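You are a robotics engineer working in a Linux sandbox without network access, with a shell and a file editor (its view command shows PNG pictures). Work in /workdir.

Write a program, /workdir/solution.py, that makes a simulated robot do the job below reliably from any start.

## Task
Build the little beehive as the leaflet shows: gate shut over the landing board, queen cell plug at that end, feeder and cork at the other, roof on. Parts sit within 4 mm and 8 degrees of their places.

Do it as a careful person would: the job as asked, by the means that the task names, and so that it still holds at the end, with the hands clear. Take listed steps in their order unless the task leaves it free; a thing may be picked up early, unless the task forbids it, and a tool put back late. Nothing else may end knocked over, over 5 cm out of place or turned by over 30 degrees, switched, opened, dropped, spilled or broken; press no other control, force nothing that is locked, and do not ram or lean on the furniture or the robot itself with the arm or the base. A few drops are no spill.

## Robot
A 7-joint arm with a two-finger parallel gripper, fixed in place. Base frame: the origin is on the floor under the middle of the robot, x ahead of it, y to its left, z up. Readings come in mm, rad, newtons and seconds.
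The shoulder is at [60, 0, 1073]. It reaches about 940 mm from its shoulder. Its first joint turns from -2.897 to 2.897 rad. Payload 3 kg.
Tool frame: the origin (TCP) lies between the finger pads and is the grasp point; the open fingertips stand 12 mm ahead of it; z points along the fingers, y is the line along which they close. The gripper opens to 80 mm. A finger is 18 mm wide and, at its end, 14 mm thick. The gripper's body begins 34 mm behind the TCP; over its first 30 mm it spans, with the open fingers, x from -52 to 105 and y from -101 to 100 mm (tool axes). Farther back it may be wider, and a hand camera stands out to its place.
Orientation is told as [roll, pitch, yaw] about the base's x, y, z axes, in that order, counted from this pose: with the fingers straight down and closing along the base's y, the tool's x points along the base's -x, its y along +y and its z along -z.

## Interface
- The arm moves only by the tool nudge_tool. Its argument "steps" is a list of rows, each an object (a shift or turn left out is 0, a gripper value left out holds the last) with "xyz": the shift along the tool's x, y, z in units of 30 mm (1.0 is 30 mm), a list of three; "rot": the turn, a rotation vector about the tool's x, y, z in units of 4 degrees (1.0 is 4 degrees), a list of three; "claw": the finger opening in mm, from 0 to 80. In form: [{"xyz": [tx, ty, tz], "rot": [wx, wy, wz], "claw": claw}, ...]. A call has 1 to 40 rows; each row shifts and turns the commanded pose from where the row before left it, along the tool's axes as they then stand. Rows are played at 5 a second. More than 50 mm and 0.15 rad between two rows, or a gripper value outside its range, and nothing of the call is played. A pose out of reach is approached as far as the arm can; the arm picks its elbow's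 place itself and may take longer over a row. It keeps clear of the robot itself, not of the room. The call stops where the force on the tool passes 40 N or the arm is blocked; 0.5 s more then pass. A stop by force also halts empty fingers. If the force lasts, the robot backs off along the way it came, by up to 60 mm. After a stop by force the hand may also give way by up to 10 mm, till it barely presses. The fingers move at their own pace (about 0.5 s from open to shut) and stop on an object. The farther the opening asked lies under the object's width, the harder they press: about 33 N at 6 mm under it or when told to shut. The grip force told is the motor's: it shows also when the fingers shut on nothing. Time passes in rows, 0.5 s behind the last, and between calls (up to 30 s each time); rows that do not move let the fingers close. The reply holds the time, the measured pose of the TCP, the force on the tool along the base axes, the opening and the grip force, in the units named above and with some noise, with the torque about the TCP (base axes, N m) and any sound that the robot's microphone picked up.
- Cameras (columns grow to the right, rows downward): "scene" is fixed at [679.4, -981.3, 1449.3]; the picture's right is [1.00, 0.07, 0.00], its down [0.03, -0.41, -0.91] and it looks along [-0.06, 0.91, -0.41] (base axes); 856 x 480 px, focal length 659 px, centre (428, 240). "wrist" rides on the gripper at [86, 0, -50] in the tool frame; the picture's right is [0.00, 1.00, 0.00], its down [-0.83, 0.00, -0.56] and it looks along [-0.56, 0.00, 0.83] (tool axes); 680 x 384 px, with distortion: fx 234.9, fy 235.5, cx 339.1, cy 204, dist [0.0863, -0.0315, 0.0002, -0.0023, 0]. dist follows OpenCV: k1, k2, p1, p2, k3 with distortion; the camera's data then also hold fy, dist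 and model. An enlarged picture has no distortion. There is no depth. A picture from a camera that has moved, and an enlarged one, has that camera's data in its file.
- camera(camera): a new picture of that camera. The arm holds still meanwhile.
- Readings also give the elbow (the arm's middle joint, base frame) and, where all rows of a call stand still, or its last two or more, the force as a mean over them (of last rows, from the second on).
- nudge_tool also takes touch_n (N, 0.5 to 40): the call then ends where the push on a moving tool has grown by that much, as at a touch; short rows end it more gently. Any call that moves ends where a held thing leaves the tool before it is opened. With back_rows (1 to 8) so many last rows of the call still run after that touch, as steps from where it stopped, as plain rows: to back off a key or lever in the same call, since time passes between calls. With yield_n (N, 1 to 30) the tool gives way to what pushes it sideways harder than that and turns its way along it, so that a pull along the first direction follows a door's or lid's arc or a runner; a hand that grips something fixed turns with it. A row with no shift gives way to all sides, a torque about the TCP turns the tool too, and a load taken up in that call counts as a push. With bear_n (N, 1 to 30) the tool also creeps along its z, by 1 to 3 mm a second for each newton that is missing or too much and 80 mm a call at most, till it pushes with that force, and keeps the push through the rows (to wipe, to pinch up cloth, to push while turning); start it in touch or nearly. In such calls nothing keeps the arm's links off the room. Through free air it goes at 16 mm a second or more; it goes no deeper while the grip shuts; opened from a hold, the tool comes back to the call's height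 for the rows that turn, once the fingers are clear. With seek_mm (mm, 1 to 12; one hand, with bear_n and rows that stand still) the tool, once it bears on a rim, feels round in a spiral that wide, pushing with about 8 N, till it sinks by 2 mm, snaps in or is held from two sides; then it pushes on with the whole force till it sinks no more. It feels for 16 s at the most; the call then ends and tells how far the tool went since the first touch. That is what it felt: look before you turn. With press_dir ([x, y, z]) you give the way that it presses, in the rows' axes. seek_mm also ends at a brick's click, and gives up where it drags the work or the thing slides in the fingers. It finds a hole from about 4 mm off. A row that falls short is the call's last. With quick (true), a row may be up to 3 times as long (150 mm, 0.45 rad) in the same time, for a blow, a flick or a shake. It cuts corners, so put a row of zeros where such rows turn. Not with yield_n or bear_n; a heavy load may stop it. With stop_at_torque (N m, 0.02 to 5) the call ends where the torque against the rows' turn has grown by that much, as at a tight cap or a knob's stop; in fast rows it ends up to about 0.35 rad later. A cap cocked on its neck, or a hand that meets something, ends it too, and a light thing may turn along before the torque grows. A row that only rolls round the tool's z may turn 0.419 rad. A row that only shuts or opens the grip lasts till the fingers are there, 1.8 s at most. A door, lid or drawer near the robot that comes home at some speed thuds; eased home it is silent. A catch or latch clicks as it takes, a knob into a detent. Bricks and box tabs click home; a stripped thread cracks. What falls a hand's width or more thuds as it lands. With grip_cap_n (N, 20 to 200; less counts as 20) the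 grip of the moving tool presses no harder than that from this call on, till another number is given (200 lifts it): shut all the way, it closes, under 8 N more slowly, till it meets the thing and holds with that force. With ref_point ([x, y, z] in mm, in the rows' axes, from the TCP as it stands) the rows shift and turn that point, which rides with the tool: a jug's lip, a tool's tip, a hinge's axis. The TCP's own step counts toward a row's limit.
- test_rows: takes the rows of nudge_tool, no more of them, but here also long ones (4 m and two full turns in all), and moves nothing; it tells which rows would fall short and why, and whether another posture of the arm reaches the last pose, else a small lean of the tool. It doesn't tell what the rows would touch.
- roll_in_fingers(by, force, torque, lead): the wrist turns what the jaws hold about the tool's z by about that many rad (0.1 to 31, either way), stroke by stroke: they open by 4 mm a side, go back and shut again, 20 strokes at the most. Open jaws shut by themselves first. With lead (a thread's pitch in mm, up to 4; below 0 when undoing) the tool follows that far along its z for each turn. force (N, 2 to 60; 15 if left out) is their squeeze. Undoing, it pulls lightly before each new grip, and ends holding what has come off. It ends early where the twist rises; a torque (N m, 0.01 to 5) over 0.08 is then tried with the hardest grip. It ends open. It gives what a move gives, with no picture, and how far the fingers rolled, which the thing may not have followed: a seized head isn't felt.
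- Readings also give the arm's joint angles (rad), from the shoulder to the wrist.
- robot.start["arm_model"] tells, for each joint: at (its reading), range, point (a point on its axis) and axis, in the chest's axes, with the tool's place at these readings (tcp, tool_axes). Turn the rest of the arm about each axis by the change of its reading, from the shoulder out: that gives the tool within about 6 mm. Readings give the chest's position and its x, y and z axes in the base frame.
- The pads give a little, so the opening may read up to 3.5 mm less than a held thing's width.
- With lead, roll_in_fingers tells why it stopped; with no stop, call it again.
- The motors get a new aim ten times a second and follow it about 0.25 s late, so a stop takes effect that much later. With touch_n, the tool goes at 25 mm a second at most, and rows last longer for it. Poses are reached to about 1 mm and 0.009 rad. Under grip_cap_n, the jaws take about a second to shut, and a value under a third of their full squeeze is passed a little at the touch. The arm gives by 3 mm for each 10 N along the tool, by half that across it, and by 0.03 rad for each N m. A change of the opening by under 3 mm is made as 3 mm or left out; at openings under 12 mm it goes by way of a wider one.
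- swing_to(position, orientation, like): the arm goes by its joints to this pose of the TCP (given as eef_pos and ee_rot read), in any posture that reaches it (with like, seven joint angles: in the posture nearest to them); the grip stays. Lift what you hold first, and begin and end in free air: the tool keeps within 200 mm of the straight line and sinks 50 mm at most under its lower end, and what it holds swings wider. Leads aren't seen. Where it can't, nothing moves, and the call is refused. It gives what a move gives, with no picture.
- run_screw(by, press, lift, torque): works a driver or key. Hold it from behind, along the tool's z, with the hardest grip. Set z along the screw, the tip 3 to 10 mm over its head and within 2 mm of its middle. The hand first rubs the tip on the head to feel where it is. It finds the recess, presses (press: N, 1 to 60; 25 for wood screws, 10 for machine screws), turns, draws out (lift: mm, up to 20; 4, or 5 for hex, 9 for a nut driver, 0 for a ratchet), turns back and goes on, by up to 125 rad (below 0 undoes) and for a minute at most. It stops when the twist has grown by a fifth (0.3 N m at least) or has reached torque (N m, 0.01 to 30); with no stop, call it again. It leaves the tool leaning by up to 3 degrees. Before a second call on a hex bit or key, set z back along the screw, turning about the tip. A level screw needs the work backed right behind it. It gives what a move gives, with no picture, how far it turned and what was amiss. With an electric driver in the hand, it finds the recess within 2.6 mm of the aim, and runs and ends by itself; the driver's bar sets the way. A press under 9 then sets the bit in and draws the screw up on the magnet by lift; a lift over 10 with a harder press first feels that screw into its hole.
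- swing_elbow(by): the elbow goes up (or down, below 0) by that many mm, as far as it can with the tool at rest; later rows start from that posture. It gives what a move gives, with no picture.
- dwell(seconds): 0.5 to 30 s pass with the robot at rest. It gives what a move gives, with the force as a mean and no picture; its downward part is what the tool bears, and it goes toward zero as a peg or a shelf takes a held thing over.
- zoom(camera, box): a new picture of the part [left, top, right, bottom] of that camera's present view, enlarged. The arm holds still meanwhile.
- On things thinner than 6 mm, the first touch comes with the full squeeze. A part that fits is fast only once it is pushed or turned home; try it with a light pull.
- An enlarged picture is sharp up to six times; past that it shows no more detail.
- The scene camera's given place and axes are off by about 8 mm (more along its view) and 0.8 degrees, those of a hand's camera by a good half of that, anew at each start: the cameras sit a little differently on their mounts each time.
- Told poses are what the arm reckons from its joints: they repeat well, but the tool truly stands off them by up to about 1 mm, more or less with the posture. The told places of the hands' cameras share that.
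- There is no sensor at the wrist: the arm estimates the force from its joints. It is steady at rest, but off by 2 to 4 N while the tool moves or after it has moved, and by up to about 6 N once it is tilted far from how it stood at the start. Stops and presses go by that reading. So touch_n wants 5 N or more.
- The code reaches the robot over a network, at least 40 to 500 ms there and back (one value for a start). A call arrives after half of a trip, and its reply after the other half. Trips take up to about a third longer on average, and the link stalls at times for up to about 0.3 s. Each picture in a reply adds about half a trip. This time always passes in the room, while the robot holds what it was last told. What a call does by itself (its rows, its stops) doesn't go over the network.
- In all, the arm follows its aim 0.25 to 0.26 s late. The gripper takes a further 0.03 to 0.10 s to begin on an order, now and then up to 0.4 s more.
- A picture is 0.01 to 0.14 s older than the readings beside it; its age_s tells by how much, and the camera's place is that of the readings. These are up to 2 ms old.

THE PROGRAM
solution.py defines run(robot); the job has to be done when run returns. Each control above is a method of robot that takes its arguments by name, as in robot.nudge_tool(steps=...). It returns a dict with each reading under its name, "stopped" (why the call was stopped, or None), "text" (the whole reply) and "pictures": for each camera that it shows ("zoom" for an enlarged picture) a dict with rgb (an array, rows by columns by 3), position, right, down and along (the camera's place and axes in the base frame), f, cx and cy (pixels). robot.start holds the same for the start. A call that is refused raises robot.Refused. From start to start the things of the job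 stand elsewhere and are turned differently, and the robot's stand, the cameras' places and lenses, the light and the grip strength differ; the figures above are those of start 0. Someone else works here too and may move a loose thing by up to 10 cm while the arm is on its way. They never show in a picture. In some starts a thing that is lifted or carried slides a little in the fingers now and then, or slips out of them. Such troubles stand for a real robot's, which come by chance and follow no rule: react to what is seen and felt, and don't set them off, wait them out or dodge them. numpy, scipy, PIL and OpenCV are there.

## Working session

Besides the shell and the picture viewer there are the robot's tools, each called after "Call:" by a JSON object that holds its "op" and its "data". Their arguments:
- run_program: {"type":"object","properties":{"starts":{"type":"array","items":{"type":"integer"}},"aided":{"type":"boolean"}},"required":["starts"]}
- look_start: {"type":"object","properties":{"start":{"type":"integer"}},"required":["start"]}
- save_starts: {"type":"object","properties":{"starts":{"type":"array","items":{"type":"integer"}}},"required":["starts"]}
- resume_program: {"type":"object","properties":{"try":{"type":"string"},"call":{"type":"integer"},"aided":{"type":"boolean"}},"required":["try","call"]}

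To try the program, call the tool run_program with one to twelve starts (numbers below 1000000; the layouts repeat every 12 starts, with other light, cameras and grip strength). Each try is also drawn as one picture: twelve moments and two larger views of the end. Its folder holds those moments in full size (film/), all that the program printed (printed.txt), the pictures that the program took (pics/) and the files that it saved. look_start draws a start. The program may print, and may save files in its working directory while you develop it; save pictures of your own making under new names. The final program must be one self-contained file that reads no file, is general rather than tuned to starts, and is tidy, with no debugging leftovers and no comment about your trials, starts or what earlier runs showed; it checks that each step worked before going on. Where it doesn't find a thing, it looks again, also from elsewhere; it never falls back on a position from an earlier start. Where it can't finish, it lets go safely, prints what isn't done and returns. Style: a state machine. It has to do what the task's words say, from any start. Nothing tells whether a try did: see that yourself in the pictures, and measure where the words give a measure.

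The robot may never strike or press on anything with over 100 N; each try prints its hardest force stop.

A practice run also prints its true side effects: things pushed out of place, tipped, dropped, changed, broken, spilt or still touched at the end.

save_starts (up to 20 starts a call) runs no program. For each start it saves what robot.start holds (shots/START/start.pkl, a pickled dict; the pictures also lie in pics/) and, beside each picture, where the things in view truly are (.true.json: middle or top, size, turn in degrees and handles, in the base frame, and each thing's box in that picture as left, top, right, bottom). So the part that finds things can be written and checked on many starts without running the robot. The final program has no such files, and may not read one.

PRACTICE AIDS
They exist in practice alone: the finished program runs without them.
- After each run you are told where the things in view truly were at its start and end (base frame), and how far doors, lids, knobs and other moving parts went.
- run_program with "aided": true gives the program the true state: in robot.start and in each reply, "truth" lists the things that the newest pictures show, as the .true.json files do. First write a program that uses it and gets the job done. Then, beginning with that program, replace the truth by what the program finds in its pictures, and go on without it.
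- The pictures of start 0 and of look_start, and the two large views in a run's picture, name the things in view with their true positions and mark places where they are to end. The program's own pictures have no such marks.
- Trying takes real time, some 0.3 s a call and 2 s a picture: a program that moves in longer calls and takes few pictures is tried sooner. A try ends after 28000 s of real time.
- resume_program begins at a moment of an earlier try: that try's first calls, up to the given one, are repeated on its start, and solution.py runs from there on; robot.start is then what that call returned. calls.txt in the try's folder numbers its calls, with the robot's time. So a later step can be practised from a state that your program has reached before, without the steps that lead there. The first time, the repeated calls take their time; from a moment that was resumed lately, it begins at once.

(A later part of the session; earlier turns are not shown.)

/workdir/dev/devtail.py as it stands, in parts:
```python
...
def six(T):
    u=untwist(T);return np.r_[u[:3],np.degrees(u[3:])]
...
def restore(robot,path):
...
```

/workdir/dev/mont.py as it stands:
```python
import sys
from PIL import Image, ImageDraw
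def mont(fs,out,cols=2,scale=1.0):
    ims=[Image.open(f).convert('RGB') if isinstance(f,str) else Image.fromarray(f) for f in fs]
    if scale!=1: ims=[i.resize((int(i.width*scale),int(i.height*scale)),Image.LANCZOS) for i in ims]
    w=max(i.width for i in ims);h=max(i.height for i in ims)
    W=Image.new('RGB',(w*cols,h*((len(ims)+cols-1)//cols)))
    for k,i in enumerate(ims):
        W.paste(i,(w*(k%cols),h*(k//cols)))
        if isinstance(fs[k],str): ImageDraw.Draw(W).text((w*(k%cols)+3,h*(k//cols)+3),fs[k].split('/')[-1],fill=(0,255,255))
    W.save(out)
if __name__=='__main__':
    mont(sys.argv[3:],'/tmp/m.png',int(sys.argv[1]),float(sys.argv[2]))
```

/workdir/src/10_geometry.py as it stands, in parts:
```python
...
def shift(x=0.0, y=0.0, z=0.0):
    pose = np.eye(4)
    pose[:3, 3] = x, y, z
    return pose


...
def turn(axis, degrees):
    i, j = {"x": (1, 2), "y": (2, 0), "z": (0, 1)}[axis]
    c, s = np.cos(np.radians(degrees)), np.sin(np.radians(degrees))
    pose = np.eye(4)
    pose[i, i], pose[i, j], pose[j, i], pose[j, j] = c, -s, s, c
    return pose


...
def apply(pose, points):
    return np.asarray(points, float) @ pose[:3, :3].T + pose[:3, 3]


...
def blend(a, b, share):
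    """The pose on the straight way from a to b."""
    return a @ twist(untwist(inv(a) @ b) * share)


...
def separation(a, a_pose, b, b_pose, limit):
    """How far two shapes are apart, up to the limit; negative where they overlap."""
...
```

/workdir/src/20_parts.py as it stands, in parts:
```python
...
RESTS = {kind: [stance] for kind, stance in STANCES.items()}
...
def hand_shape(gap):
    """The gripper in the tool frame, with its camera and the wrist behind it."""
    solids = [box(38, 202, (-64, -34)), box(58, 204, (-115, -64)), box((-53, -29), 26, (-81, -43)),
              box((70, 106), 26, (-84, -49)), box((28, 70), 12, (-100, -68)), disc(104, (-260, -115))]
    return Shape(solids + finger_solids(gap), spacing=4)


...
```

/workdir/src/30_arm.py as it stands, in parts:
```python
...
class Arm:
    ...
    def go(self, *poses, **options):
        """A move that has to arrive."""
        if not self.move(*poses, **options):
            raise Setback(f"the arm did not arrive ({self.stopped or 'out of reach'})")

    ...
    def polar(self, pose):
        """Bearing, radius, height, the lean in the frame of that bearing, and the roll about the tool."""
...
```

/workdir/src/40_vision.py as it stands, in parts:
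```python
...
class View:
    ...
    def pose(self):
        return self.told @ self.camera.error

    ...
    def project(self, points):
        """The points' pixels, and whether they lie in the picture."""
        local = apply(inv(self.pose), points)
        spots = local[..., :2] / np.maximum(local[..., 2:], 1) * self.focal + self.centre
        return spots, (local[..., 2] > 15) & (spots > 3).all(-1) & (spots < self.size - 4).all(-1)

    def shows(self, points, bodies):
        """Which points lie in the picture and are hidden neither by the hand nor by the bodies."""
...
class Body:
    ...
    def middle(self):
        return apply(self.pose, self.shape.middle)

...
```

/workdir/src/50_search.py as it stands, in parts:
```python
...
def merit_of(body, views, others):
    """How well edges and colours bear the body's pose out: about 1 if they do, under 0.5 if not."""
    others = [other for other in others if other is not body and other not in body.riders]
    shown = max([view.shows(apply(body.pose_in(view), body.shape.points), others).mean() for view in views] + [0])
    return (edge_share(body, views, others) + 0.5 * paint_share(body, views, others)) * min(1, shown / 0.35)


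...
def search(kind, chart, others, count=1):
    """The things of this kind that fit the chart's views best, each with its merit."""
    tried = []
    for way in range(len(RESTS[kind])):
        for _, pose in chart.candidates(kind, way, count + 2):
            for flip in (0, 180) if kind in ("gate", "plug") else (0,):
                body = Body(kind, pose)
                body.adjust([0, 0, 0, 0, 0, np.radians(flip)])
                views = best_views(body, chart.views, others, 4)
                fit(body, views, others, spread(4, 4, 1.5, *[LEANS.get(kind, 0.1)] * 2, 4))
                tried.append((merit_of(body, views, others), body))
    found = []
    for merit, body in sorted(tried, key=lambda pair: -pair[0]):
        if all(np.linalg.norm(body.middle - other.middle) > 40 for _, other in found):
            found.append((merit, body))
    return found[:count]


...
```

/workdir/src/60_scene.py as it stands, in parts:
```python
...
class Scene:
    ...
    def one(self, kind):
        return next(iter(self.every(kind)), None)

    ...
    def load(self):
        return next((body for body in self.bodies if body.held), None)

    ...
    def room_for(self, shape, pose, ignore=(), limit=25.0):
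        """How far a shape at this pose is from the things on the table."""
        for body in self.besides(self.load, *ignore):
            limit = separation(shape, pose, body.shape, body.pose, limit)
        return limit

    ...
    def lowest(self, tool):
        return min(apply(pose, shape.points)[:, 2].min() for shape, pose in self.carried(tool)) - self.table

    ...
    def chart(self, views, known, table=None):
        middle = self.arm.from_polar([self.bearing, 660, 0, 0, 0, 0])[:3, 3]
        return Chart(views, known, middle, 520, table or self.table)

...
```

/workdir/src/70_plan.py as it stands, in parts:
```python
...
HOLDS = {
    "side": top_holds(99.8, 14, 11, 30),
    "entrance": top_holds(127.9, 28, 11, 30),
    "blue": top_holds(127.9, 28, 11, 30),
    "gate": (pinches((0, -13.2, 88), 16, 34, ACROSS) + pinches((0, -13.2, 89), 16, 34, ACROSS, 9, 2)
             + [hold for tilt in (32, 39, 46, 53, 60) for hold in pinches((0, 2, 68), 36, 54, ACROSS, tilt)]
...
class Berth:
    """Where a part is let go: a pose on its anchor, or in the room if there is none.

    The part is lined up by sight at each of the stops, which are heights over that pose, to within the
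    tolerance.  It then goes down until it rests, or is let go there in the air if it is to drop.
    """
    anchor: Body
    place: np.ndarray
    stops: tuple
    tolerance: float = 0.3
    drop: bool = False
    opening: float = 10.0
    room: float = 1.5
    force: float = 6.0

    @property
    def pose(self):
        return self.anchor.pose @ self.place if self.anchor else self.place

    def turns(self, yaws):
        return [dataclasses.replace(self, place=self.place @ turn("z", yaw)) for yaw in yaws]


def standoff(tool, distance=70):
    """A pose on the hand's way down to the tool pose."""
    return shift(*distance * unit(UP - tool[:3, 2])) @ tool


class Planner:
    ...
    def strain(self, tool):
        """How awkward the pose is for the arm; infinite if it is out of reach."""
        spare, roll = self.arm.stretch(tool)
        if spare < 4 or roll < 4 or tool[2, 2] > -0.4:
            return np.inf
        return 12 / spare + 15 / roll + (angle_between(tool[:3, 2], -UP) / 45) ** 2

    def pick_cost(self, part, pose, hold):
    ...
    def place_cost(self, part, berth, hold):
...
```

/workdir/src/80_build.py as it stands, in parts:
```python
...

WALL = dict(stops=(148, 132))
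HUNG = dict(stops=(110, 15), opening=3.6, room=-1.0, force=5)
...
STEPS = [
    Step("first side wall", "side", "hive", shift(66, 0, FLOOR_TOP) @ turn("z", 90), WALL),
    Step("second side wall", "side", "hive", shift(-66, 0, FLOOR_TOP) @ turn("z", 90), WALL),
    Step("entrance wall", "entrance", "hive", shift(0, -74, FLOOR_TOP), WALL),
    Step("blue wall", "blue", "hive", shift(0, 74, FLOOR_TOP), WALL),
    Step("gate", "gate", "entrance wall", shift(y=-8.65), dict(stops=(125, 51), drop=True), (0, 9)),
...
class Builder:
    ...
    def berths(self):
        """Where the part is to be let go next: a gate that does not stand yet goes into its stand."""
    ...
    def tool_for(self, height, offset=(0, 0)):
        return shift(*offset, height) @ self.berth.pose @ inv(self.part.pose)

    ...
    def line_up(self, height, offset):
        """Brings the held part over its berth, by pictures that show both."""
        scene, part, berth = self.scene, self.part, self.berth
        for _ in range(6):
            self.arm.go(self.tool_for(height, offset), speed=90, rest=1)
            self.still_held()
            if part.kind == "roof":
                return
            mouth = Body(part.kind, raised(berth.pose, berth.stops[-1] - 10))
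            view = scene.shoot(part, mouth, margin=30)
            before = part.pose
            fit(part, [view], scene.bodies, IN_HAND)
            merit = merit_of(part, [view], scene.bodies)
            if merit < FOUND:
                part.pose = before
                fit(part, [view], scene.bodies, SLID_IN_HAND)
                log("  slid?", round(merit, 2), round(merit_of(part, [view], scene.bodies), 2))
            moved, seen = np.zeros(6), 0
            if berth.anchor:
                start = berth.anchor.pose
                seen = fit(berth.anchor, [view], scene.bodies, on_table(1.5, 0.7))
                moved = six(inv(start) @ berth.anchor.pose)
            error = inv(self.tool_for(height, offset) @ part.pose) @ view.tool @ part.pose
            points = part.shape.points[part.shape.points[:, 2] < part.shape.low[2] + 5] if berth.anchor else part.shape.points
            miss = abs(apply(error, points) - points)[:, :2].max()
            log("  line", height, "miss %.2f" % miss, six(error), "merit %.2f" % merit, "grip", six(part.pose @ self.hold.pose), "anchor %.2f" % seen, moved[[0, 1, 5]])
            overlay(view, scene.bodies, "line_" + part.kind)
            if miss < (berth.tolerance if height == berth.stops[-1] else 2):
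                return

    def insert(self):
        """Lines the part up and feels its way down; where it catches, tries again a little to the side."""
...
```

```bash
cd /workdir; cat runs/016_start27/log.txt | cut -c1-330
```

```text
[0 0s] STATE survey None
[31 65s]   stop: stopped in row 7: the force on the tool changed by as much as was asked; the commanded pose now lies on the row's line, as far along as the tool got [ 3.3 -1.5  3.1]
[31 65s]   off [  6.47 596.95 741.9   -0.    -0.   -45.  ] [ -1.2    1.29 -10.1   -0.    -0.29  -0.32] (np.float64(195.51214195487637), np.float64(74.0))
[32 66s]   table 737.9047103559909 740.0 [('hive', array([593., 307., 821.])), ('leaflet', array([815., 531., 871.])), ('roof', array([918., 175., 764.])), ('side', array([421., 405., 789.])), ('side', array([471., 455., 789.])), ('blue', array([520., 504., 802.])), ('entrance', array([358., 342., 802.])), ('frame', array([294.,
[32 68s] STATE choose None
[32 68s] CHECKPOINT 32 0 table 740.0
[32 68s] STATE locate first side wall
[32 68s] STATE plan first side wall
[33 69s]   route hold [  0.    0.   97.8   0.  180.    0. ] tool polar [ 48.28 542.8  838.51   0.     0.    86.63] berth hive [ 24.79 651.68 861.59  -0.     0.    22.33]
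[33 69s] STATE grasp first side wall
[36 73s]   sight side 1.29 [-0.63 -0.18 -0.93  0.11  0.05  0.02]
[39 75s]   gap 10.7
[40 76s] STATE carry first side wall
[41 81s] STATE insert first side wall
[43 83s]   line 148 miss 0.57 [ 0.4  -0.56  1.31 -0.21 -0.25 -0.01] merit 1.11 grip [-0.28 -0.43 -0.56  0.22 -0.14  0.11] anchor 0.81 [-0.22 -0.54 -0.02]
[45 85s]   line 132 miss 0.18 [-0.16 -0.16 -0.13 -0.09 -0.07  0.02] merit 1.07 grip [-0.2  -0.37 -0.69  0.2  -0.19  0.08] anchor 0.80 [-0.    0.21  0.01]
[46 91s]   stop: stopped in row 27: the force on the tool changed by as much as was asked; the commanded pose now lies on the row's line, as far along as the tool got [ 1.8 -1.1  1.4]
[46 91s]   off [ 24.81 650.7  857.65   0.     0.    22.38] [-0.32  0.53 -3.65 -0.01 -0.06 -0.02] (np.float64(155.92404439692575), np.float64(141.38166159001543))
[46 91s]   down (0, 0) height 0.6 [ 1.8 -1.1  1.4]
[46 91s] STATE release first side wall
[49 93s] STATE check first side wall
[54 98s]   measure hive 0.81 [ 0.23  0.23 -0.06] [1.13 1.13 1.13] [0.23 0.1  0.01] 0.3
[54 98s] STATE choose first side wall
[54 98s] CHECKPOINT 54 1 table 740.0
[54 98s] STATE locate second side wall
[54 98s] STATE plan second side wall
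[55 99s]   route hold [   0.     0.    97.8 -180.     0.     0. ] tool polar [ 47.9  612.6  838.58   0.    -0.01  87.06] berth hive [ 36.26 613.84 861.27  -0.     0.    10.78]
[55 99s] STATE grasp second side wall
[58 101s]   sight side 1.18 [ 0.88 -1.13 -0.25 -0.53 -0.02 -0.14]
[61 103s]   gap 10.7
[62 105s] STATE carry second side wall
[63 109s] STATE insert second side wall
[65 111s]   line 148 miss 1.09 [-0.3  -1.07  0.66 -0.33  0.17 -0.03] merit 1.03 grip [ 0.71 -0.04 -1.34 -0.09 -0.16  0.01] anchor 0.82 [ 0.13 -0.12 -0.04]
[67 113s]   line 132 miss 0.92 [ 0.63  0.75 -0.82  0.05 -0.44 -0.15] merit 1.04 grip [ 0.75 -0.11 -1.11 -0.12  0.18  0.08] anchor 0.81 [-0.09 -0.35  0.05]
[69 115s]   line 132 miss 1.45 [-1.41  0.32 -0.39  0.13  0.07  0.45] merit 1.04 grip [-0.06 -0.46 -0.59 -0.33  0.05  0.02] anchor 0.81 [-0.08  0.38 -0.04]
[71 117s]   line 132 miss 0.42 [-0.41 -0.06  0.56 -0.26  0.37 -0.09] merit 1.02 grip [ 0.03 -0.42 -0.68 -0.31  0.01  0.05] anchor 0.81 [ 0.06 -0.17 -0.  ]
[73 120s]   line 132 miss 1.05 [ 0.65 -0.95 -0.39 -0.16 -0.39 -0.09] merit 1.02 grip [-0.15 -0.47 -0.55 -0.32  0.09  0.02] anchor 0.82 [ 0.21 -0.02  0.04]
[75 122s]   line 132 miss 0.70 [-0.    0.59  0.03  0.1  -0.   -0.1 ] merit 1.04 grip [-0.05 -0.45 -0.58 -0.34  0.1   0.02] anchor 0.82 [-0.11 -0.17  0.  ]
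[77 124s]   line 132 miss 0.62 [ 0.07  0.56  0.02  0.11  0.01 -0.05] merit 1.03 grip [-0.07 -0.45 -0.57 -0.34  0.07  0.03] anchor 0.84 [ 0.01  0.12 -0.05]
[78 131s]   stop: stopped in row 28: the force on the tool changed by as much as was asked; the commanded pose now lies on the row's line, as far along as the tool got [ 0.6 -1.5  1.9]
[78 131s]   off [ 36.24 613.34 857.74  -0.01  -0.    10.73] [-1.02  0.06 -4.06  0.09 -0.06 -0.01] (np.float64(194.46282172213841), np.float64(129.72516338451604))
[78 131s]   down (0, 0) height 1.1 [ 0.6 -1.5  1.9]
[78 131s] STATE release second side wall
[81 134s] STATE check second side wall
[86 138s]   measure hive 0.80 [ 0.52  0.34 -0.05] [1.11 1.11 1.11] [ 0.87 -0.13 -0.36] 0.4
[86 138s] STATE choose second side wall
[86 138s] CHECKPOINT 86 2 table 740.0
[86 138s] STATE locate entrance wall
[86 138s] STATE plan entrance wall
[87 139s]   route hold [   0.     0.   111.9 -180.     0.     0. ] tool polar [ 48.88 457.46 851.92  -0.    -0.    86.04] berth hive [ 28.12 559.22 875.58  -0.     0.   108.83]
[87 139s] STATE grasp entrance wall
[90 141s]   sight entrance 1.02 [ 1.3   0.08  1.06  0.08 -0.31 -0.02]
[93 143s]   gap 11.0
[94 145s] STATE carry entrance wall
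[95 148s] STATE insert entrance wall
[97 150s]   line 148 miss 1.71 [-0.92  1.64 -0.26 -0.11  0.65  0.06] merit 0.96 grip [ 0.38 -0.43 -0.13  0.09 -0.31  0.22] anchor 0.78 [ 0.66 -0.22  0.03]
[99 152s]   line 132 miss 0.64 [ 0.   -0.63  0.62  0.03  0.01 -0.01] merit 0.98 grip [ 0.52 -0.44 -0.32  0.07 -0.32  0.29] anchor 0.79 [-0.4   0.33  0.02]
[101 154s]   line 132 miss 0.43 [ 0.42  0.16  0.05  0.03  0.09 -0.01] merit 0.98 grip [ 0.46 -0.44 -0.29  0.07 -0.37  0.29] anchor 0.77 [ 0.07 -0.03 -0.02]
[103 157s]   line 132 miss 0.92 [-0.92 -0.08 -0.22  0.05  0.03  0.01] merit 0.98 grip [ 0.47 -0.44 -0.3   0.07 -0.34  0.29] anchor 0.77 [ 0.07  0.04 -0.01]
[105 159s]   line 132 miss 0.39 [ 0.38  0.17 -0.52  0.03  0.07  0.01] merit 0.97 grip [ 0.45 -0.44 -0.29  0.05 -0.36  0.28] anchor 0.77 [-0.09 -0.24 -0.  ]
[107 162s]   line 132 miss 0.36 [0.35 0.29 0.28 0.04 0.09 0.01] merit 0.98 grip [ 0.46 -0.43 -0.31  0.06 -0.37  0.28] anchor 0.78 [ 0.1  -0.1   0.02]
[109 164s]   line 132 miss 0.95 [-0.95  0.07 -0.03  0.06  0.07  0.01] merit 0.97 grip [ 0.48 -0.44 -0.31  0.07 -0.35  0.29] anchor 0.77 [ 0.03 -0.04 -0.03]
[110 171s]   stop: stopped in row 27: the force on the tool changed by as much as was asked; the commanded pose now lies on the row's line, as far along as the tool got [1.  0.1 2.7]
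[110 171s]   off [ 28.2  558.38 872.39  -0.01   0.   109.07] [ 1.5  -0.88 -4.3  -0.03  0.22  0.04] (np.float64(248.9006730230667), np.float64(99.9329429729151))
[110 171s]   down (0, 0) height 1.3 [1.  0.1 2.7]
[110 171s] STATE release entrance wall
[113 173s] STATE check entrance wall
[118 178s]   measure hive 0.76 [-0.41  0.36  0.13] [0.95 0.95 0.95] [ 0.29 -0.54 -0.76] 0.2
[118 178s] STATE choose entrance wall
[118 178s] CHECKPOINT 118 3 table 740.0
[118 178s] STATE locate blue wall
[118 178s] STATE plan blue wall
[119 179s]   route hold [   0.     0.   111.9 -180.     0.     0. ] tool polar [ 47.59 682.74 851.73   0.    -0.   -92.69] berth hive [ 32.05 701.21 875.28  -0.     0.   105.04]
[119 179s] STATE grasp blue wall
[122 182s]   sight blue 1.17 [ 0.06  0.03 -0.29  0.09 -0.28 -0.02]
[125 184s]   gap 11.0
[126 185s] STATE carry blue wall
[127 194s] STATE insert blue wall
[129 196s]   line 148 miss 1.55 [-0.09 -1.    0.55  0.05  0.41 -0.55] merit 1.16 grip [ 1.67 -0.33 -0.22  0.03 -0.4   0.16] anchor 0.78 [ 0.49 -0.67 -0.07]
[131 198s]   line 132 miss 0.69 [ 0.33  0.58 -0.22  0.16 -0.03 -0.12] merit 1.21 grip [ 1.81 -0.39 -0.06  0.02 -0.65  0.22] anchor 0.78 [ 0.1  -0.19  0.02]
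[133 201s]   line 132 miss 0.32 [-0.28 -0.16 -0.48 -0.04  0.12  0.17] merit 1.19 grip [ 1.89 -0.44 -0.03  0.06 -0.6   0.32] anchor 0.76 [-0.05 -0.05  0.01]
[135 203s]   line 132 miss 0.33 [-0.21 -0.15  0.46 -0.04  0.07  0.18] merit 1.19 grip [ 1.92 -0.42 -0.11  0.06 -0.55  0.31] anchor 0.76 [-0.19  0.1   0.01]
[137 205s]   line 132 miss 0.42 [-0.18 -0.09  0.14 -0.02  0.07 -0.33] merit 1.19 grip [ 1.9  -0.45 -0.06  0.07 -0.58  0.33] anchor 0.77 [ 0.03  0.11 -0.03]
[139 208s]   line 132 miss 0.38 [-0.22 -0.16  0.01 -0.02  0.07  0.22] merit 1.20 grip [ 1.88 -0.42 -0.14  0.06 -0.55  0.3 ] anchor 0.76 [-0.    0.08 -0.02]
[141 210s]   line 132 miss 0.31 [-0.27 -0.12 -0.08 -0.01  0.11  0.2 ] merit 1.19 grip [ 1.93 -0.43 -0.13  0.06 -0.58  0.32] anchor 0.77 [ 0.05 -0.03  0.  ]
[142 217s]   down (0, 0) height -0.2 [-0.3  0.6  4.9]
[142 217s] STATE release blue wall
[145 220s] STATE check blue wall
[150 224s]   measure hive 0.71 [ 0.61 -0.36 -0.27] [1.29 1.29 1.29] [ 0.73 -0.06 -0.42] 0.5
[150 224s] STATE choose blue wall
[150 224s] CHECKPOINT 150 4 table 740.0
[150 224s] STATE locate gate
[155 229s]   sight gate 1.14 [-0.96 -0.98  1.03  1.01  0.19  3.59]
[155 229s] STATE plan gate
[155 229s] SETBACK there is no grip on the gate
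[155 229s] STATE give_up gate
```

```bash
cd /workdir; cat > dev/sim.py <<'E'
# dev: offline planner harness:  exec(open('dev/sim.py').read()); b=offline('runs/x/ck150.pkl')
import sys,glob,os,pickle,time; sys.path.insert(0,'/workdir/dev')
from mont import mont
os.chdir('/tmp')
for _f in sorted(glob.glob('/workdir/src/*.py'))+['/workdir/dev/devtail.py']: exec(compile(open(_f).read(),_f,'exec'))
DEV={}
def log(*a): print(*a)
class Fake:
    class Refused(Exception): pass
    def __init__(s):
        s.start=pickle.load(open('/workdir/shots/0/start.pkl','rb'))
    def dwell(s,**k): return {k:v for k,v in s.start.items() if k not in('pictures',)}
    def test_rows(s,**k): return {}
def offline(path): return restore(Fake(),os.path.join('/workdir',path))
def why(b,part,berths):
    P=b.planner
    for h in HOLDS[part.kind]:
        tool=part.pose@h.approach;hand=hand_shape(round(h.opening))
        print(six(h.approach).round(),'pick %.1f'%P.pick_cost(part,part.pose,h),'strain %.1f'%P.strain(tool),'low %.1f'%(apply(tool,hand.points)[:,2].min()-b.scene.table),'room %.1f'%b.scene.room_for(hand,tool,[part]),
          'self %.1f'%min(separation(hand,standoff(tool,d),part.shape,part.pose,9) for d in (0,15,40)),'place',np.round([P.place_cost(part,x,h) for x in berths[:4]],1),b.arm.polar(tool).round(1))
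E
cat > /tmp/a.py <<'E'
exec(open('/workdir/dev/sim.py').read())
b=offline('runs/016_start27/ck150.pkl')
b.step=STEPS[4];b.part=b.scene.one('gate')
print([(x.kind,x.middle.round()) for x in b.scene.bodies if x.kind in('gate','stand','plug','cover','block')],b.part.pose)
why(b,b.part,b.berths())
E
python3 /tmp/a.py
```

```text
[('cover', array([817.,  40., 748.])), ('cover', array([781., 257., 748.])), ('block', array([711., -13., 755.])), ('gate', array([677., 121., 745.])), ('stand', array([594., 111., 752.])), ('plug', array([536., 154., 750.]))] [[ -0.58  -0.18  -0.79 711.13]
 [ -0.81   0.11   0.57  96.36]
 [ -0.01   0.98  -0.21 762.01]
 [  0.     0.     0.     1.  ]]
[   0.  -13.   88. -127.  127.    0.] pick inf strain inf low -131.3 room -3.0 self -1.1 place [inf 0.6] [ 13.9 601.5 730.3  -1.4  -1.2 -50.5]
[  0. -13.  88. 127. 127.  -0.] pick inf strain inf low -115.8 room -5.7 self -1.1 place [0.7 inf] [ 13.9 601.5 730.3  -1.4  -1.2 129.5]
[   0.  -13.   89.  123. -123.   10.] pick inf strain inf low -120.8 room -17.4 self -1.1 place [inf 0.7] [ 14.  600.9 730.1  -1.2  -1.1 -50.5]
[  0. -13.  89. 123. 123. -10.] pick inf strain inf low -76.9 room -17.4 self -1.1 place [0.7 inf] [ 14.  600.9 730.1  -1.2  -1.1 129.5]
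[   0.    2.   68.  109. -109.   31.] pick inf strain inf low -74.1 room -26.6 self 8.9 place [inf inf] [ 12.8 612.  749.4  -0.9  -0.8 -48.9]
[  0.   2.  68. 109. 109. -31.] pick inf strain inf low -26.2 room -26.6 self 8.9 place [1.6 inf] [ 12.8 612.  749.4  -0.9  -0.8 131.1]
[   0.    2.   68.  105. -105.   37.] pick inf strain 2.2 low -63.5 room -26.2 self 8.9 place [inf inf] [ 12.8 612.  749.4  -0.8  -0.7 -48.9]
[  0.   2.  68. 105. 105. -37.] pick inf strain 2.2 low -18.8 room -26.2 self 8.9 place [2.1 inf] [ 12.8 612.  749.4  -0.8  -0.7 131.1]
[   0.    2.   68.  100. -100.   43.] pick inf strain 1.8 low -51.8 room -25.1 self 8.9 place [inf inf] [ 12.8 612.  749.4  -0.7  -0.7 -48.8]
[  0.   2.  68. 100. 100. -43.] pick inf strain 1.8 low -11.0 room -25.1 self 8.9 place [2.7 inf] [ 12.8 612.  749.4  -0.7  -0.7 131.2]
[  0.   2.  68.  96. -96.  48.] pick inf strain 1.5 low -39.2 room -28.8 self 8.9 place [inf inf] [ 12.8 612.  749.4  -0.6  -0.6 -48.7]
[  0.   2.  68.  96.  96. -48.] pick inf strain 1.4 low -5.8 room -28.8 self 8.9 place [3.4 inf] [ 12.8 612.  749.4  -0.6  -0.6 131.3]
[  0.   2.  68.  91. -91.  52.] pick inf strain 1.2 low -25.9 room -30.1 self 8.9 place [inf inf] [ 12.8 612.  749.4  -0.5  -0.5 -48.7]
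[  0.   2.  68.  91.  91. -52.] pick inf strain 1.1 low -6.1 room -30.1 self 8.9 place [4.2 inf] [ 12.8 612.  749.4  -0.5  -0.5 131.3]
[   0.  -20.   79. -101.  101.   42.] pick inf strain inf low -260.7 room 12.1 self -1.3 place [inf 2.6] [ 13.2 608.2 726.1  -2.   -1.7 -51.5]
[   0.  -20.   79. -101. -101.  -42.] pick inf strain inf low -260.7 room 10.3 self -1.3 place [inf inf] [ 13.2 608.2 726.1  -2.   -1.7 128.5]
[  0. -20.  79. -94.  94.  49.] pick inf strain inf low -273.8 room 12.2 self -0.0 place [inf 3.6] [ 13.2 608.2 726.1  -2.1  -1.7 -52.8]
[  0. -20.  79. -94. -94. -49.] pick inf strain inf low -273.8 room 12.2 self -0.1 place [inf inf] [ 13.2 608.2 726.1  -2.1  -1.7 127.2]
```

```bash
cd /workdir/runs/016_start27; python3 ../../dev/mont.py 2 0.55 v155_sight_gate.jpg v150_check1_blue.jpg v109_line_entrance.jpg v045_line_side.jpg
```

```text
(no output)
```

View /tmp/m.png

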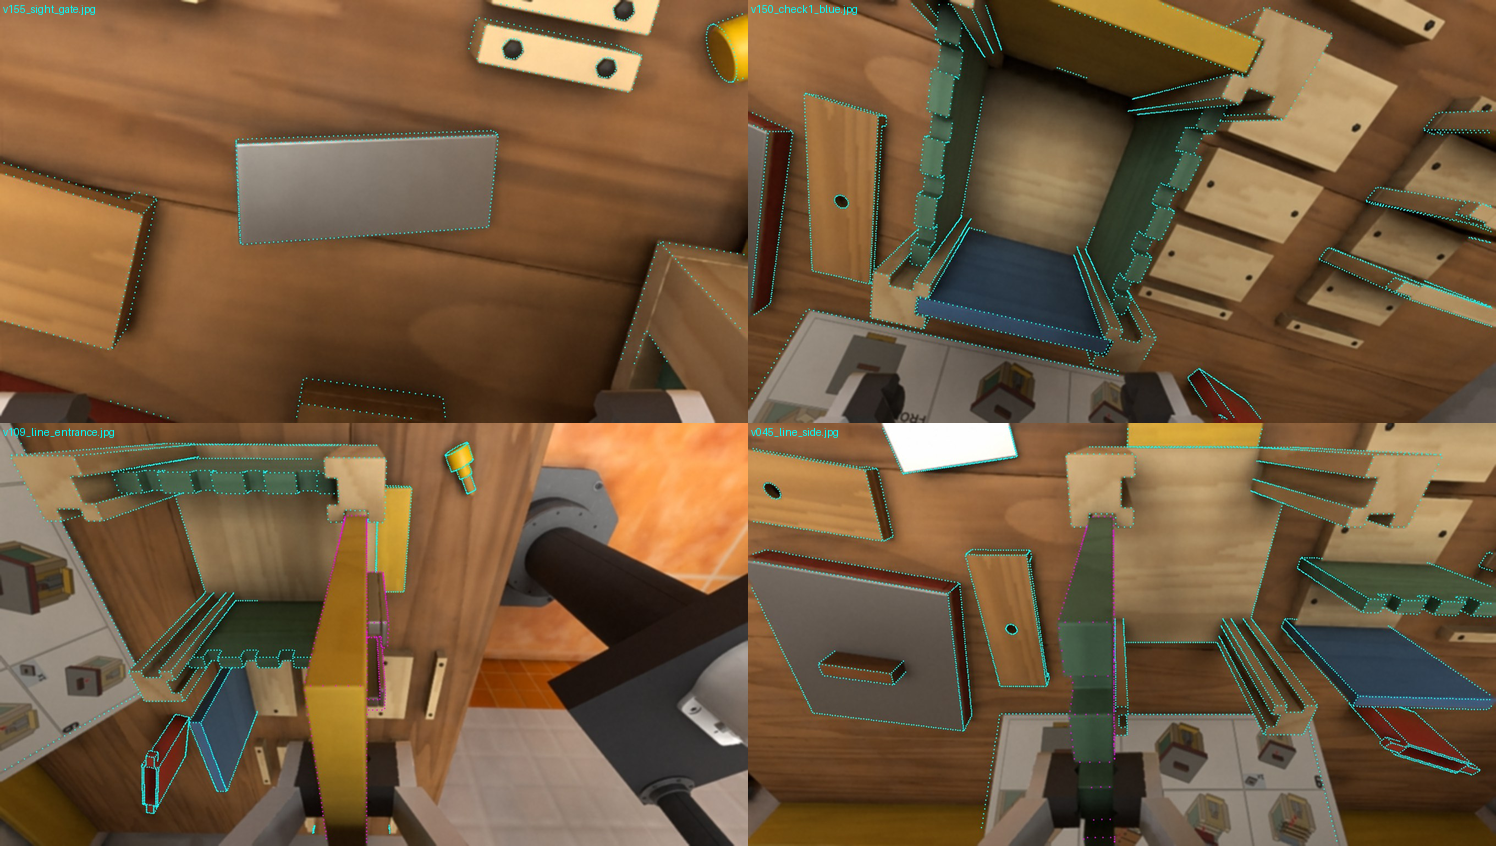

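```bash
cd /workdir; cat > /tmp/a.py <<'E'
exec(open('/workdir/dev/off.py').read())
import json
F=pickle.load(open('dev/fits.pkl','rb'))
ims=[]
for k in range(12):
    t=json.load(open(glob.glob(f'shots/{k}/pics/*scene.true.json')[0]))['things']
    g=[x for x in t if 'gate' in x['name']];p=[x for x in t if 'plug' in x['name']]
    print(k,[{a:b for a,b in x.items() if a not in('name','box')} for x in g],[(x['centre'],x['tilt']) for x in p])
    s,c,V=load(k+12);c.error=F[k+12][0]
    if not g: g=[x for x in s['truth'] if 'gate' in x['name']] if 'truth' in s else []
    if not g: continue
    P=np.array(g[0]['centre']);best=[]
    for v in V:
        u,ok=v.project(P[None])
        if ok[0] and v.shows(P[None],[])[0] and (u[0]>60).all() and (u[0]<v.size-60).all(): best.append((v.focal/np.linalg.norm(v.pose[:3,3]-P),v,u[0]))
    best.sort(key=lambda x:-x[0])
    for sc,v,u in best[:1]:
        h=int(100*sc);im=cv2.getRectSubPix(v.image,(2*h,2*h),tuple(map(float,u)));ims.append(np.clip(cv2.resize(im,(330,330),interpolation=cv2.INTER_CUBIC),0,255).astype('u1'))
mont(ims,'/tmp/m.png',4,1)
E
python3 /tmp/a.py
```

```text
0 [{'centre': [546.0, 170.0, 758.0], 'size': [36.0, 20.0, 90.0], 'yaw': 125.0, 'tilt': 101, 'foot_top_z': [739.0, 777.0]}] [([624.0, 75.0, 750.0], 90)]
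1 [{'centre': [422.0, 303.0, 745.0], 'size': [36.0, 20.0, 90.0], 'yaw': 102.0, 'tilt': 77, 'foot_top_z': [725.0, 765.0]}] [([504.0, 255.0, 750.0], 90)]
2 [{'centre': [410.0, 208.0, 745.0], 'size': [36.0, 20.0, 90.0], 'yaw': -123.0, 'tilt': 77, 'foot_top_z': [725.0, 765.0]}] [([497.0, 175.0, 750.0], 90)]
3 [{'centre': [676.0, 123.0, 745.0], 'size': [36.0, 20.0, 90.0], 'yaw': 54.0, 'tilt': 77, 'foot_top_z': [725.0, 765.0]}] [([534.0, 156.0, 750.0], 90)]
4 [{'centre': [552.0, 142.0, 785.0], 'size': [36.0, 20.0, 90.0], 'yaw': -45.0, 'tilt': 2, 'foot_top_z': [739.0, 830.0]}] [([578.0, 189.0, 750.0], 90)]
5 [{'centre': [589.0, 206.0, 745.0], 'size': [36.0, 20.0, 90.0], 'yaw': 115.0, 'tilt': 77, 'foot_top_z': [725.0, 765.0]}] [([575.0, 85.0, 750.0], 90)]
6 [{'centre': [449.0, 237.0, 745.0], 'size': [36.0, 20.0, 90.0], 'yaw': 88.0, 'tilt': 77, 'foot_top_z': [725.0, 765.0]}] [([609.0, 148.0, 750.0], 90)]
7 [{'centre': [433.0, 188.0, 745.0], 'size': [36.0, 20.0, 90.0], 'yaw': -115.0, 'tilt': 77, 'foot_top_z': [725.0, 765.0]}] [([560.0, 97.0, 750.0], 90)]
8 [{'centre': [513.0, 227.0, 745.0], 'size': [36.0, 20.0, 90.0], 'yaw': -40.0, 'tilt': 77, 'foot_top_z': [725.0, 765.0]}] [([591.0, 157.0, 750.0], 90)]
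9 [{'centre': [561.0, -196.0, 745.0], 'size': [36.0, 20.0, 90.0], 'yaw': 130.0, 'tilt': 77, 'foot_top_z': [725.0, 765.0]}] [([523.0, -280.0, 750.0], 90)]
10 [{'centre': [511.0, 184.0, 745.0], 'size': [36.0, 20.0, 90.0], 'yaw': -64.0, 'tilt': 77, 'foot_top_z': [725.0, 765.0]}] [([645.0, 98.0, 750.0], 90)]
11 [{'centre': [576.0, 292.0, 745.0], 'size': [36.0, 20.0, 90.0], 'yaw': 117.0, 'tilt': 77, 'foot_top_z': [725.0, 765.0]}] [([578.0, 191.0, 750.0], 90)]
```

View /tmp/m.png

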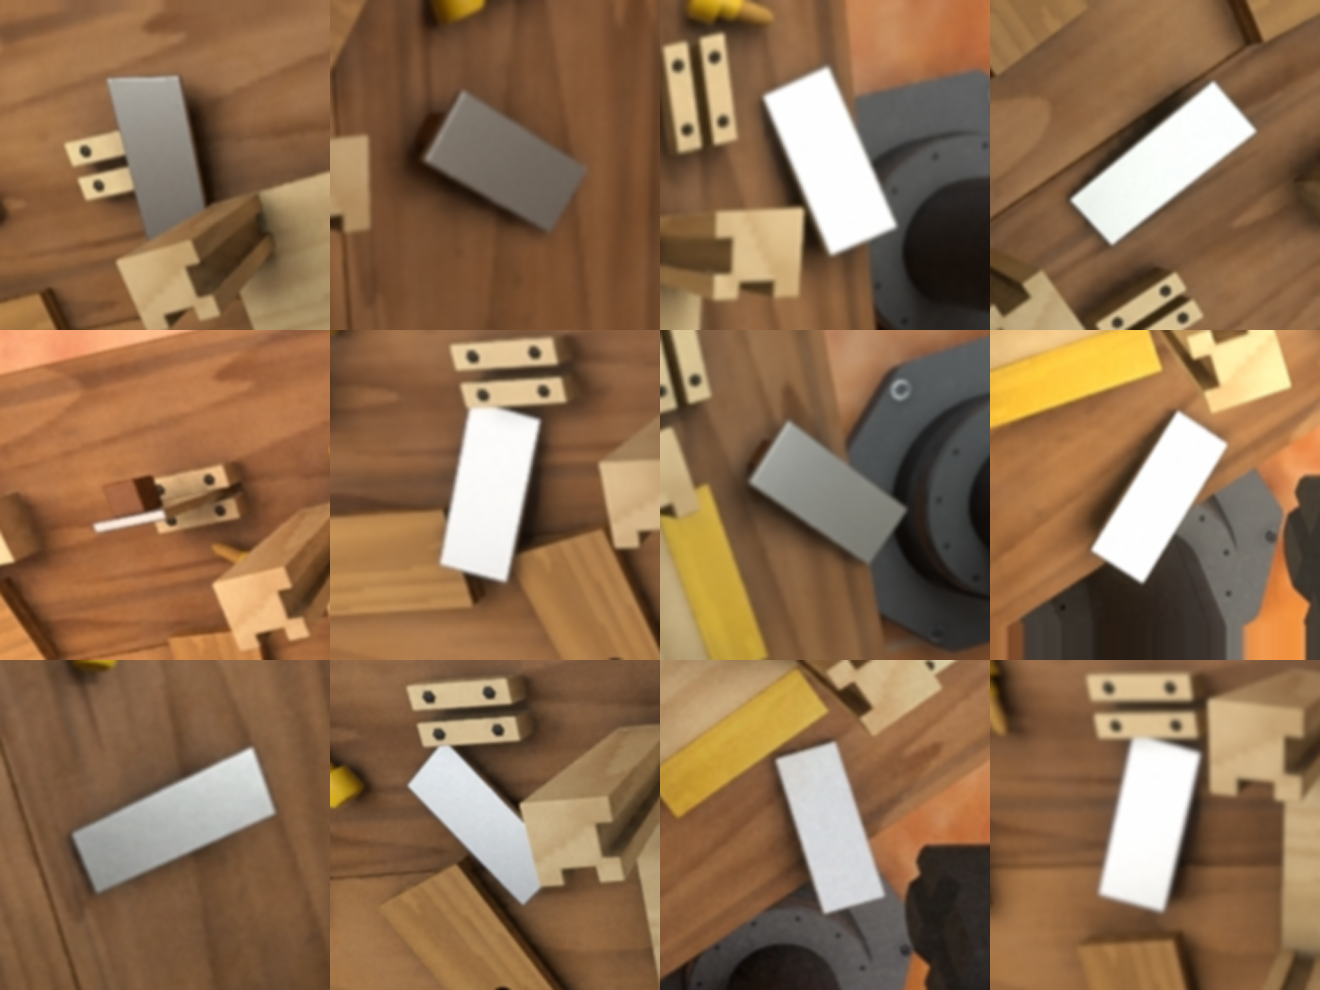

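```bash
cd /workdir; python3 - <<'E'
p='src/50_search.py';s=open(p).read()
s=s.replace('''                tried.append((merit_of(body, views, others), body))
''','''                lowest = [apply(pose, body.shape.points)[:, 2].min() for pose in (RESTS[kind][way], body.pose)]
                unrest = max(0, abs(lowest[1] - lowest[0] - chart.table) - 2.5)
                tried.append((merit_of(body, views, others) - 0.06 * unrest, body))
''')
open(p,'w').write(s)
p='src/80_build.py';s=open(p).read()
s=s.replace('''        for _ in range(6):
            self.arm.go(self.tool_for(height, offset), speed=90, rest=1)
''','''        for share in (1, 0.8, 0.6, 0.6, 0.6):
            self.arm.go(blend(self.arm.aim, self.tool_for(height, offset), share), speed=90, rest=1)
''')
s=s.replace("WALL = dict(stops=(148, 132))","WALL = dict(stops=(148, 132), tolerance=0.55)")
open(p,'w').write(s)
p='src/70_plan.py';s=open(p).read()
s=s.replace("tolerance: float = 0.3","tolerance: float = 0.45")
open(p,'w').write(s)
E
cat > /tmp/a.py <<'E'
exec(open('/workdir/dev/sim.py').read())
b=offline('runs/016_start27/ck150.pkl')
b.step=STEPS[4];g=b.part=b.scene.one('gate')
g.pose=g.pose@shift(0,0,89.8)@turn('y',180)
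print(g.middle,apply(g.pose,g.shape.points)[:,2].min())
d=pickle.load(open('/workdir/runs/016_start27/ck150.pkl','rb'))
d['bodies']=[(k,g.pose if k=='gate' else p,r) for k,p,r in d['bodies']]
pickle.dump(d,open('/workdir/runs/016_start27/fix_ck150.pkl','wb'))
why(b,b.part,b.berths())
E
python3 /tmp/a.py
```

```text
[676.92 121.16 745.04] 740.0566180184067
[   0.  -13.   88. -127.  127.    0.] pick inf strain inf low -84.5 room -27.5 self -1.1 place [inf 0.6] [  8.3 659.1 748.7   0.9   1.  136.7]
[  0. -13.  88. 127. 127.  -0.] pick inf strain inf low -34.0 room -27.5 self -1.1 place [0.7 inf] [  8.3 659.1 748.7   0.9   1.  -43.3]
[   0.  -13.   89.  123. -123.   10.] pick inf strain inf low -72.1 room -19.7 self -1.1 place [inf 0.7] [  8.3 659.8 748.9   0.8   0.9 136.6]
[  0. -13.  89. 123. 123. -10.] pick inf strain inf low -24.9 room -19.7 self -1.1 place [0.7 inf] [  8.3 659.8 748.9   0.8   0.9 -43.4]
[   0.    2.   68.  109. -109.   31.] pick inf strain 1.7 low -22.4 room -11.7 self 8.9 place [inf inf] [  9.7 642.8 759.3   0.6   0.6 135. ]
[  0.   2.  68. 109. 109. -31.] pick inf strain 1.7 low 3.9 room -2.9 self 8.9 place [1.6 inf] [  9.7 642.8 759.3   0.6   0.6 -45. ]
[   0.    2.   68.  105. -105.   37.] pick inf strain 1.2 low -8.8 room -12.0 self 8.9 place [inf inf] [  9.7 642.8 759.3   0.5   0.5 134.9]
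[  0.   2.  68. 105. 105. -37.] pick 4.4 strain 1.2 low 3.8 room 2.5 self 8.9 place [2.1 inf] [  9.7 642.8 759.3   0.5   0.5 -45.1]
[   0.    2.   68.  100. -100.   43.] pick inf strain 0.9 low 3.8 room -7.3 self 8.9 place [inf inf] [  9.7 642.8 759.3   0.4   0.4 134.9]
[  0.   2.  68. 100. 100. -43.] pick 2.4 strain 0.9 low 3.8 room 5.2 self 8.9 place [2.7 inf] [  9.7 642.8 759.3   0.4   0.4 -45.1]
[  0.   2.  68.  96. -96.  48.] pick 3.0 strain 0.6 low 4.1 room 3.3 self 8.9 place [inf inf] [  9.7 642.8 759.3   0.3   0.3 134.8]
[  0.   2.  68.  96.  96. -48.] pick 1.6 strain 0.6 low 4.1 room 8.5 self 8.9 place [3.4 inf] [  9.7 642.8 759.3   0.3   0.3 -45.2]
[  0.   2.  68.  91. -91.  52.] pick 1.1 strain 0.5 low 4.6 room 11.9 self 8.9 place [inf inf] [  9.7 642.8 759.3   0.2   0.2 134.8]
[  0.   2.  68.  91.  91. -52.] pick 1.1 strain 0.5 low 4.6 room 11.9 self 8.9 place [4.2 inf] [  9.7 642.8 759.3   0.2   0.2 -45.2]
[   0.  -20.   79. -101.  101.   42.] pick inf strain inf low -183.2 room -9.0 self -0.4 place [inf 2.6] [  8.8 653.8 740.7   1.5   1.5 137. ]
[   0.  -20.   79. -101. -101.  -42.] pick inf strain inf low -183.2 room -4.8 self -0.4 place [inf inf] [  8.8 653.8 740.7   1.5   1.5 -43. ]
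[  0. -20.  79. -94.  94.  49.] pick inf strain inf low -213.6 room -2.6 self 1.8 place [inf 3.6] [  8.8 653.8 740.7   1.6   1.7 137.4]
[  0. -20.  79. -94. -94. -49.] pick inf strain inf low -213.6 room -11.2 self 1.8 place [inf inf] [  8.8 653.8 740.7   1.6   1.7 -42.6]
```

```bash
cd /workdir; ./mk "dict(steps=9,setbacks=0,ck='/workdir/runs/016_start27/fix_ck150.pkl')"; sed -n 149,152p runs/016_start27/calls.txt
```

```text
1873 solution.py
149 261.4 s nudge_tool
150 261.6 s zoom
151 263.5 s nudge_tool
152 267.5 s nudge_tool
```

Call:
{"op": "resume_program", "data": {"try": "016_start27", "call": 150}}

```text
start 27: the program ran to its end; ended at 359 s after 68 calls; force stops 0; side effects: none; picture: runs/017_start27/film.png
truly, at the start (base frame, mm): hive floor middle [593.0, 309.0, 816.0], turned -43.0 degrees; notched side wall middle [421.0, 407.0, 790.0], turned -45.0 degrees; notched side wall middle [470.0, 456.0, 790.0], turned -45.0 degrees; blue end wall middle [520.0, 506.0, 804.0], turned -45.0 degrees; entrance wall middle [357.0, 343.0, 804.0], turned -45.0 degrees; wax frame middle [247.0, 481.0, 782.0], turned -45.0 degrees; wax frame middle [293.0, 527.0, 782.0], turned -45.0 degrees; wax frame middle [339.0, 573.0, 782.0], turned -45.0 degrees; red feeder middle [521.0, 683.0, 782.0], turned -63.0 degrees; entrance gate middle [676.0, 123.0, 745.0], turned 54.0 degrees; cover board middle [780.0, 259.0, 748.0], turned 47.0 degrees; cover board middle [817.0, 43.0, 748.0], turned -52.0 degrees; queen cell plug middle [534.0, 156.0, 750.0], turned 77.0 degrees; cork stopper middle [732.0, -32.0, 773.0], turned -45.0 degrees; hive roof middle [917.0, 177.0, 766.0], turned -54.0 degrees
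truly, at the end (base frame, mm): hive floor middle [593.0, 308.0, 816.0], turned -43.0 degrees; notched side wall middle [652.0, 273.0, 814.0], turned -133.0 degrees; notched side wall middle [556.0, 364.0, 814.0], turned -133.0 degrees; blue end wall middle [655.0, 372.0, 828.0], turned 137.0 degrees; entrance wall middle [551.0, 261.0, 828.0], turned -43.0 degrees; wax frame middle [247.0, 481.0, 782.0], turned -45.0 degrees; wax frame middle [293.0, 527.0, 782.0], turned -45.0 degrees; wax frame middle [339.0, 573.0, 782.0], turned -45.0 degrees; red feeder middle [521.0, 683.0, 782.0], turned -63.0 degrees; entrance gate middle [543.0, 252.0, 809.0], turned -43.0 degrees; cover board middle [780.0, 259.0, 748.0], turned 47.0 degrees; cover board middle [817.0, 43.0, 748.0], turned -52.0 degrees; queen cell plug middle [534.0, 156.0, 750.0], turned 77.0 degrees; cork stopper middle [732.0, -32.0, 773.0], turned -45.0 degrees; hive roof middle [917.0, 177.0, 766.0], turned -54.0 degrees; leaflet middle [817.0, 549.0, 873.0], turned -43.0 degrees
Not done: first frame, second frame, third frame, feeder - there is no grip on the first frame
```

```bash
cd /workdir; cat > lg <<'E'
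#!/bin/sh
# ./lg RUNDIR [from-line]  : short view of a log
grep -v -e "  stop: stopped in row .*as was asked" -e "  off \[" -e "STATE \(locate\|plan\|carry\|release\|choose\|insert\)" runs/$1*/log.txt | cut -c1-${W:-190} | tail -n +${2:-1}
E
chmod +x lg; ./lg 017; ls runs/017_start27
```

```text
[1 137s] CHECKPOINT 151 4 table 740.0
[6 142s]   sight gate 1.11 [ 0.68 -2.63 -0.88 -0.96  0.19 -3.43]
[7 142s]   route hold [  0.     2.    68.   100.18 100.18 -42.52] tool polar [  9.85 643.14 757.66   0.36   0.4  -46.76] berth stand [ 11.64 543.85 808.83   0.44  -0.67  33.26]
[7 142s] STATE grasp gate
[10 145s]   sight gate 1.05 [-0.08 -0.14  0.17  0.62  0.02  1.55]
[13 147s]   gap 36.0
[17 154s]   line 42 miss 0.44 [ 0.13 -0.38 -1.02 -0.65 -0.6  -0.19] merit 1.06 grip [ 2.02 -0.34 -0.49 -0.3  -0.86  0.29] anchor 0.54 [-0.04  2.79  0.03]
[19 156s]   line 25 miss 2.35 [ 0.19  2.25 -0.52 -0.24 -0.43  0.27] merit 1.11 grip [ 3.02 -0.42  0.65 -0.58 -0.74  0.32] anchor 0.68 [ 0.37 -2.88  0.24]
[21 158s]   line 25 miss 0.71 [-0.02  0.57 -0.97 -0.02  0.03 -0.46] merit 1.07 grip [ 4.   -0.42  1.52 -0.32 -0.83  0.51] anchor 0.70 [-0.05  0.04 -0.09]
[23 160s]   line 25 miss 0.99 [-0.13  0.95 -0.67  0.2   0.05 -0.15] merit 1.05 grip [ 4.42 -0.41  2.12 -0.19 -0.62  0.64] anchor 0.70 [-0.02 -0.11  0.02]
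[25 162s]   line 25 miss 0.70 [-0.68 -0.2  -1.04 -0.13  0.07 -0.3 ] merit 1.07 grip [ 4.61 -0.39  2.08 -0.13 -0.95  0.68] anchor 0.71 [0.06 0.01 0.08]
[27 164s]   line 25 miss 0.57 [-0.13  0.49 -0.88 -0.1   0.09 -0.24] merit 1.03 grip [ 5.17 -0.36  2.71 -0.16 -0.92  0.63] anchor 0.68 [-0.08  0.07 -0.01]
[28 166s]   down (0, 0) height -2.7 [ 4.5 -0.3  1.5]
[36 173s]   sight gate 0.75 [ 0.02  0.03 -0.13  3.22 -0.23  0.17]
[37 174s]   route hold [  0.   -13.2   88.   127.28 127.28  -0.  ] tool polar [ 12.77 560.8  826.49  -0.03   0.05  32.59] berth entrance [ 27.24 537.84 860.6   -0.01   0.   199.45]
[37 174s] STATE grasp gate
[40 176s]   sight gate 0.7 [-0.01  0.4  -0.11  0.11  0.21 -0.27]
[43 178s]   gap 15.1
[47 187s]   line 125 miss 12.43 [ -0.77 -12.29  -7.06  -8.14   0.43   0.4 ] merit 0.94 grip [ 0.77 -0.47  5.96  0.22 -7.89 -0.33] anchor 0.73 [0.01 0.75 0.11]
[49 189s]   line 125 miss 1.82 [ 0.82 -1.78 -1.71 -1.4   0.07 -0.13] merit 0.95 grip [ 0.79 -0.51  5.97  0.21 -7.87 -0.14] anchor 0.79 [-0.07 -0.1  -0.04]
[51 191s]   line 51 miss 3.06 [ 0.1  -2.99 -0.28 -1.28 -0.16 -0.2 ] merit 0.91 grip [ 0.66 -0.52  5.79  0.13 -8.66 -0.1 ] anchor 0.65 [-0.07  0.34  0.05]
[53 193s]   line 51 miss 1.24 [ 0.09 -1.18 -0.11 -0.08  0.1  -0.19] merit 0.92 grip [ 0.71 -0.51  5.79  0.15 -8.68  0.01] anchor 0.68 [-0.03  0.63 -0.07]
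[55 196s]   line 51 miss 1.30 [-0.07 -1.21 -0.54 -0.54  0.07 -0.27] merit 0.91 grip [ 0.67 -0.55  5.8   0.17 -8.88  0.09] anchor 0.66 [-0.18  0.25  0.03]
[57 198s]   line 51 miss 1.01 [-0.31 -1.    0.36 -0.    0.07 -0.02] merit 0.89 grip [ 0.67 -0.55  5.82  0.2  -8.87  0.17] anchor 0.67 [ 0.2  -0.13 -0.  ]
[59 200s]   line 51 miss 0.99 [ 0.13 -0.92  0.26 -0.72 -0.    0.2 ] merit 0.94 grip [ 0.72 -0.46  5.87  0.21 -9.58 -0.12] anchor 0.72 [-0.27  0.14  0.04]
[60 204s]   down (0, 0) height 0.0 [ 2.1 -0.7  0.6]
[63 206s] STATE check gate
[68 212s]   measure hive 0.68 [-0.05  0.61 -0.1 ] [0.84 0.83 0.84] [ 1.04 -0.71  1.12] 3.2
[68 212s] CHECKPOINT 218 5 table 740.0
[68 212s] SETBACK there is no grip on the first frame
[68 212s] STATE give_up first frame
calls.txt
ck151.pkl
ck218.pkl
film
film.png
log.txt
pics
printed.txt
solution.py
v006_sight_gate.jpg
v010_sight_gate.jpg
v017_line_gate.jpg
v019_line_gate.jpg
v021_line_gate.jpg
v023_line_gate.jpg
v025_line_gate.jpg
v027_line_gate.jpg
v036_sight_gate.jpg
v040_sight_gate.jpg
v047_line_gate.jpg
v049_line_gate.jpg
v051_line_gate.jpg
v053_line_gate.jpg
v055_line_gate.jpg
v057_line_gate.jpg
v059_line_gate.jpg
v068_check0_gate.jpg
v068_check1_gate.jpg
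```

```bash
cd /workdir/runs/017_start27; python3 ../../dev/mont.py 3 0.38 v017_line_gate.jpg v027_line_gate.jpg v036_sight_gate.jpg v040_sight_gate.jpg v047_line_gate.jpg v059_line_gate.jpg v068_check0_gate.jpg v068_check1_gate.jpg v010_sight_gate.jpg
```

```text
(no output)
```

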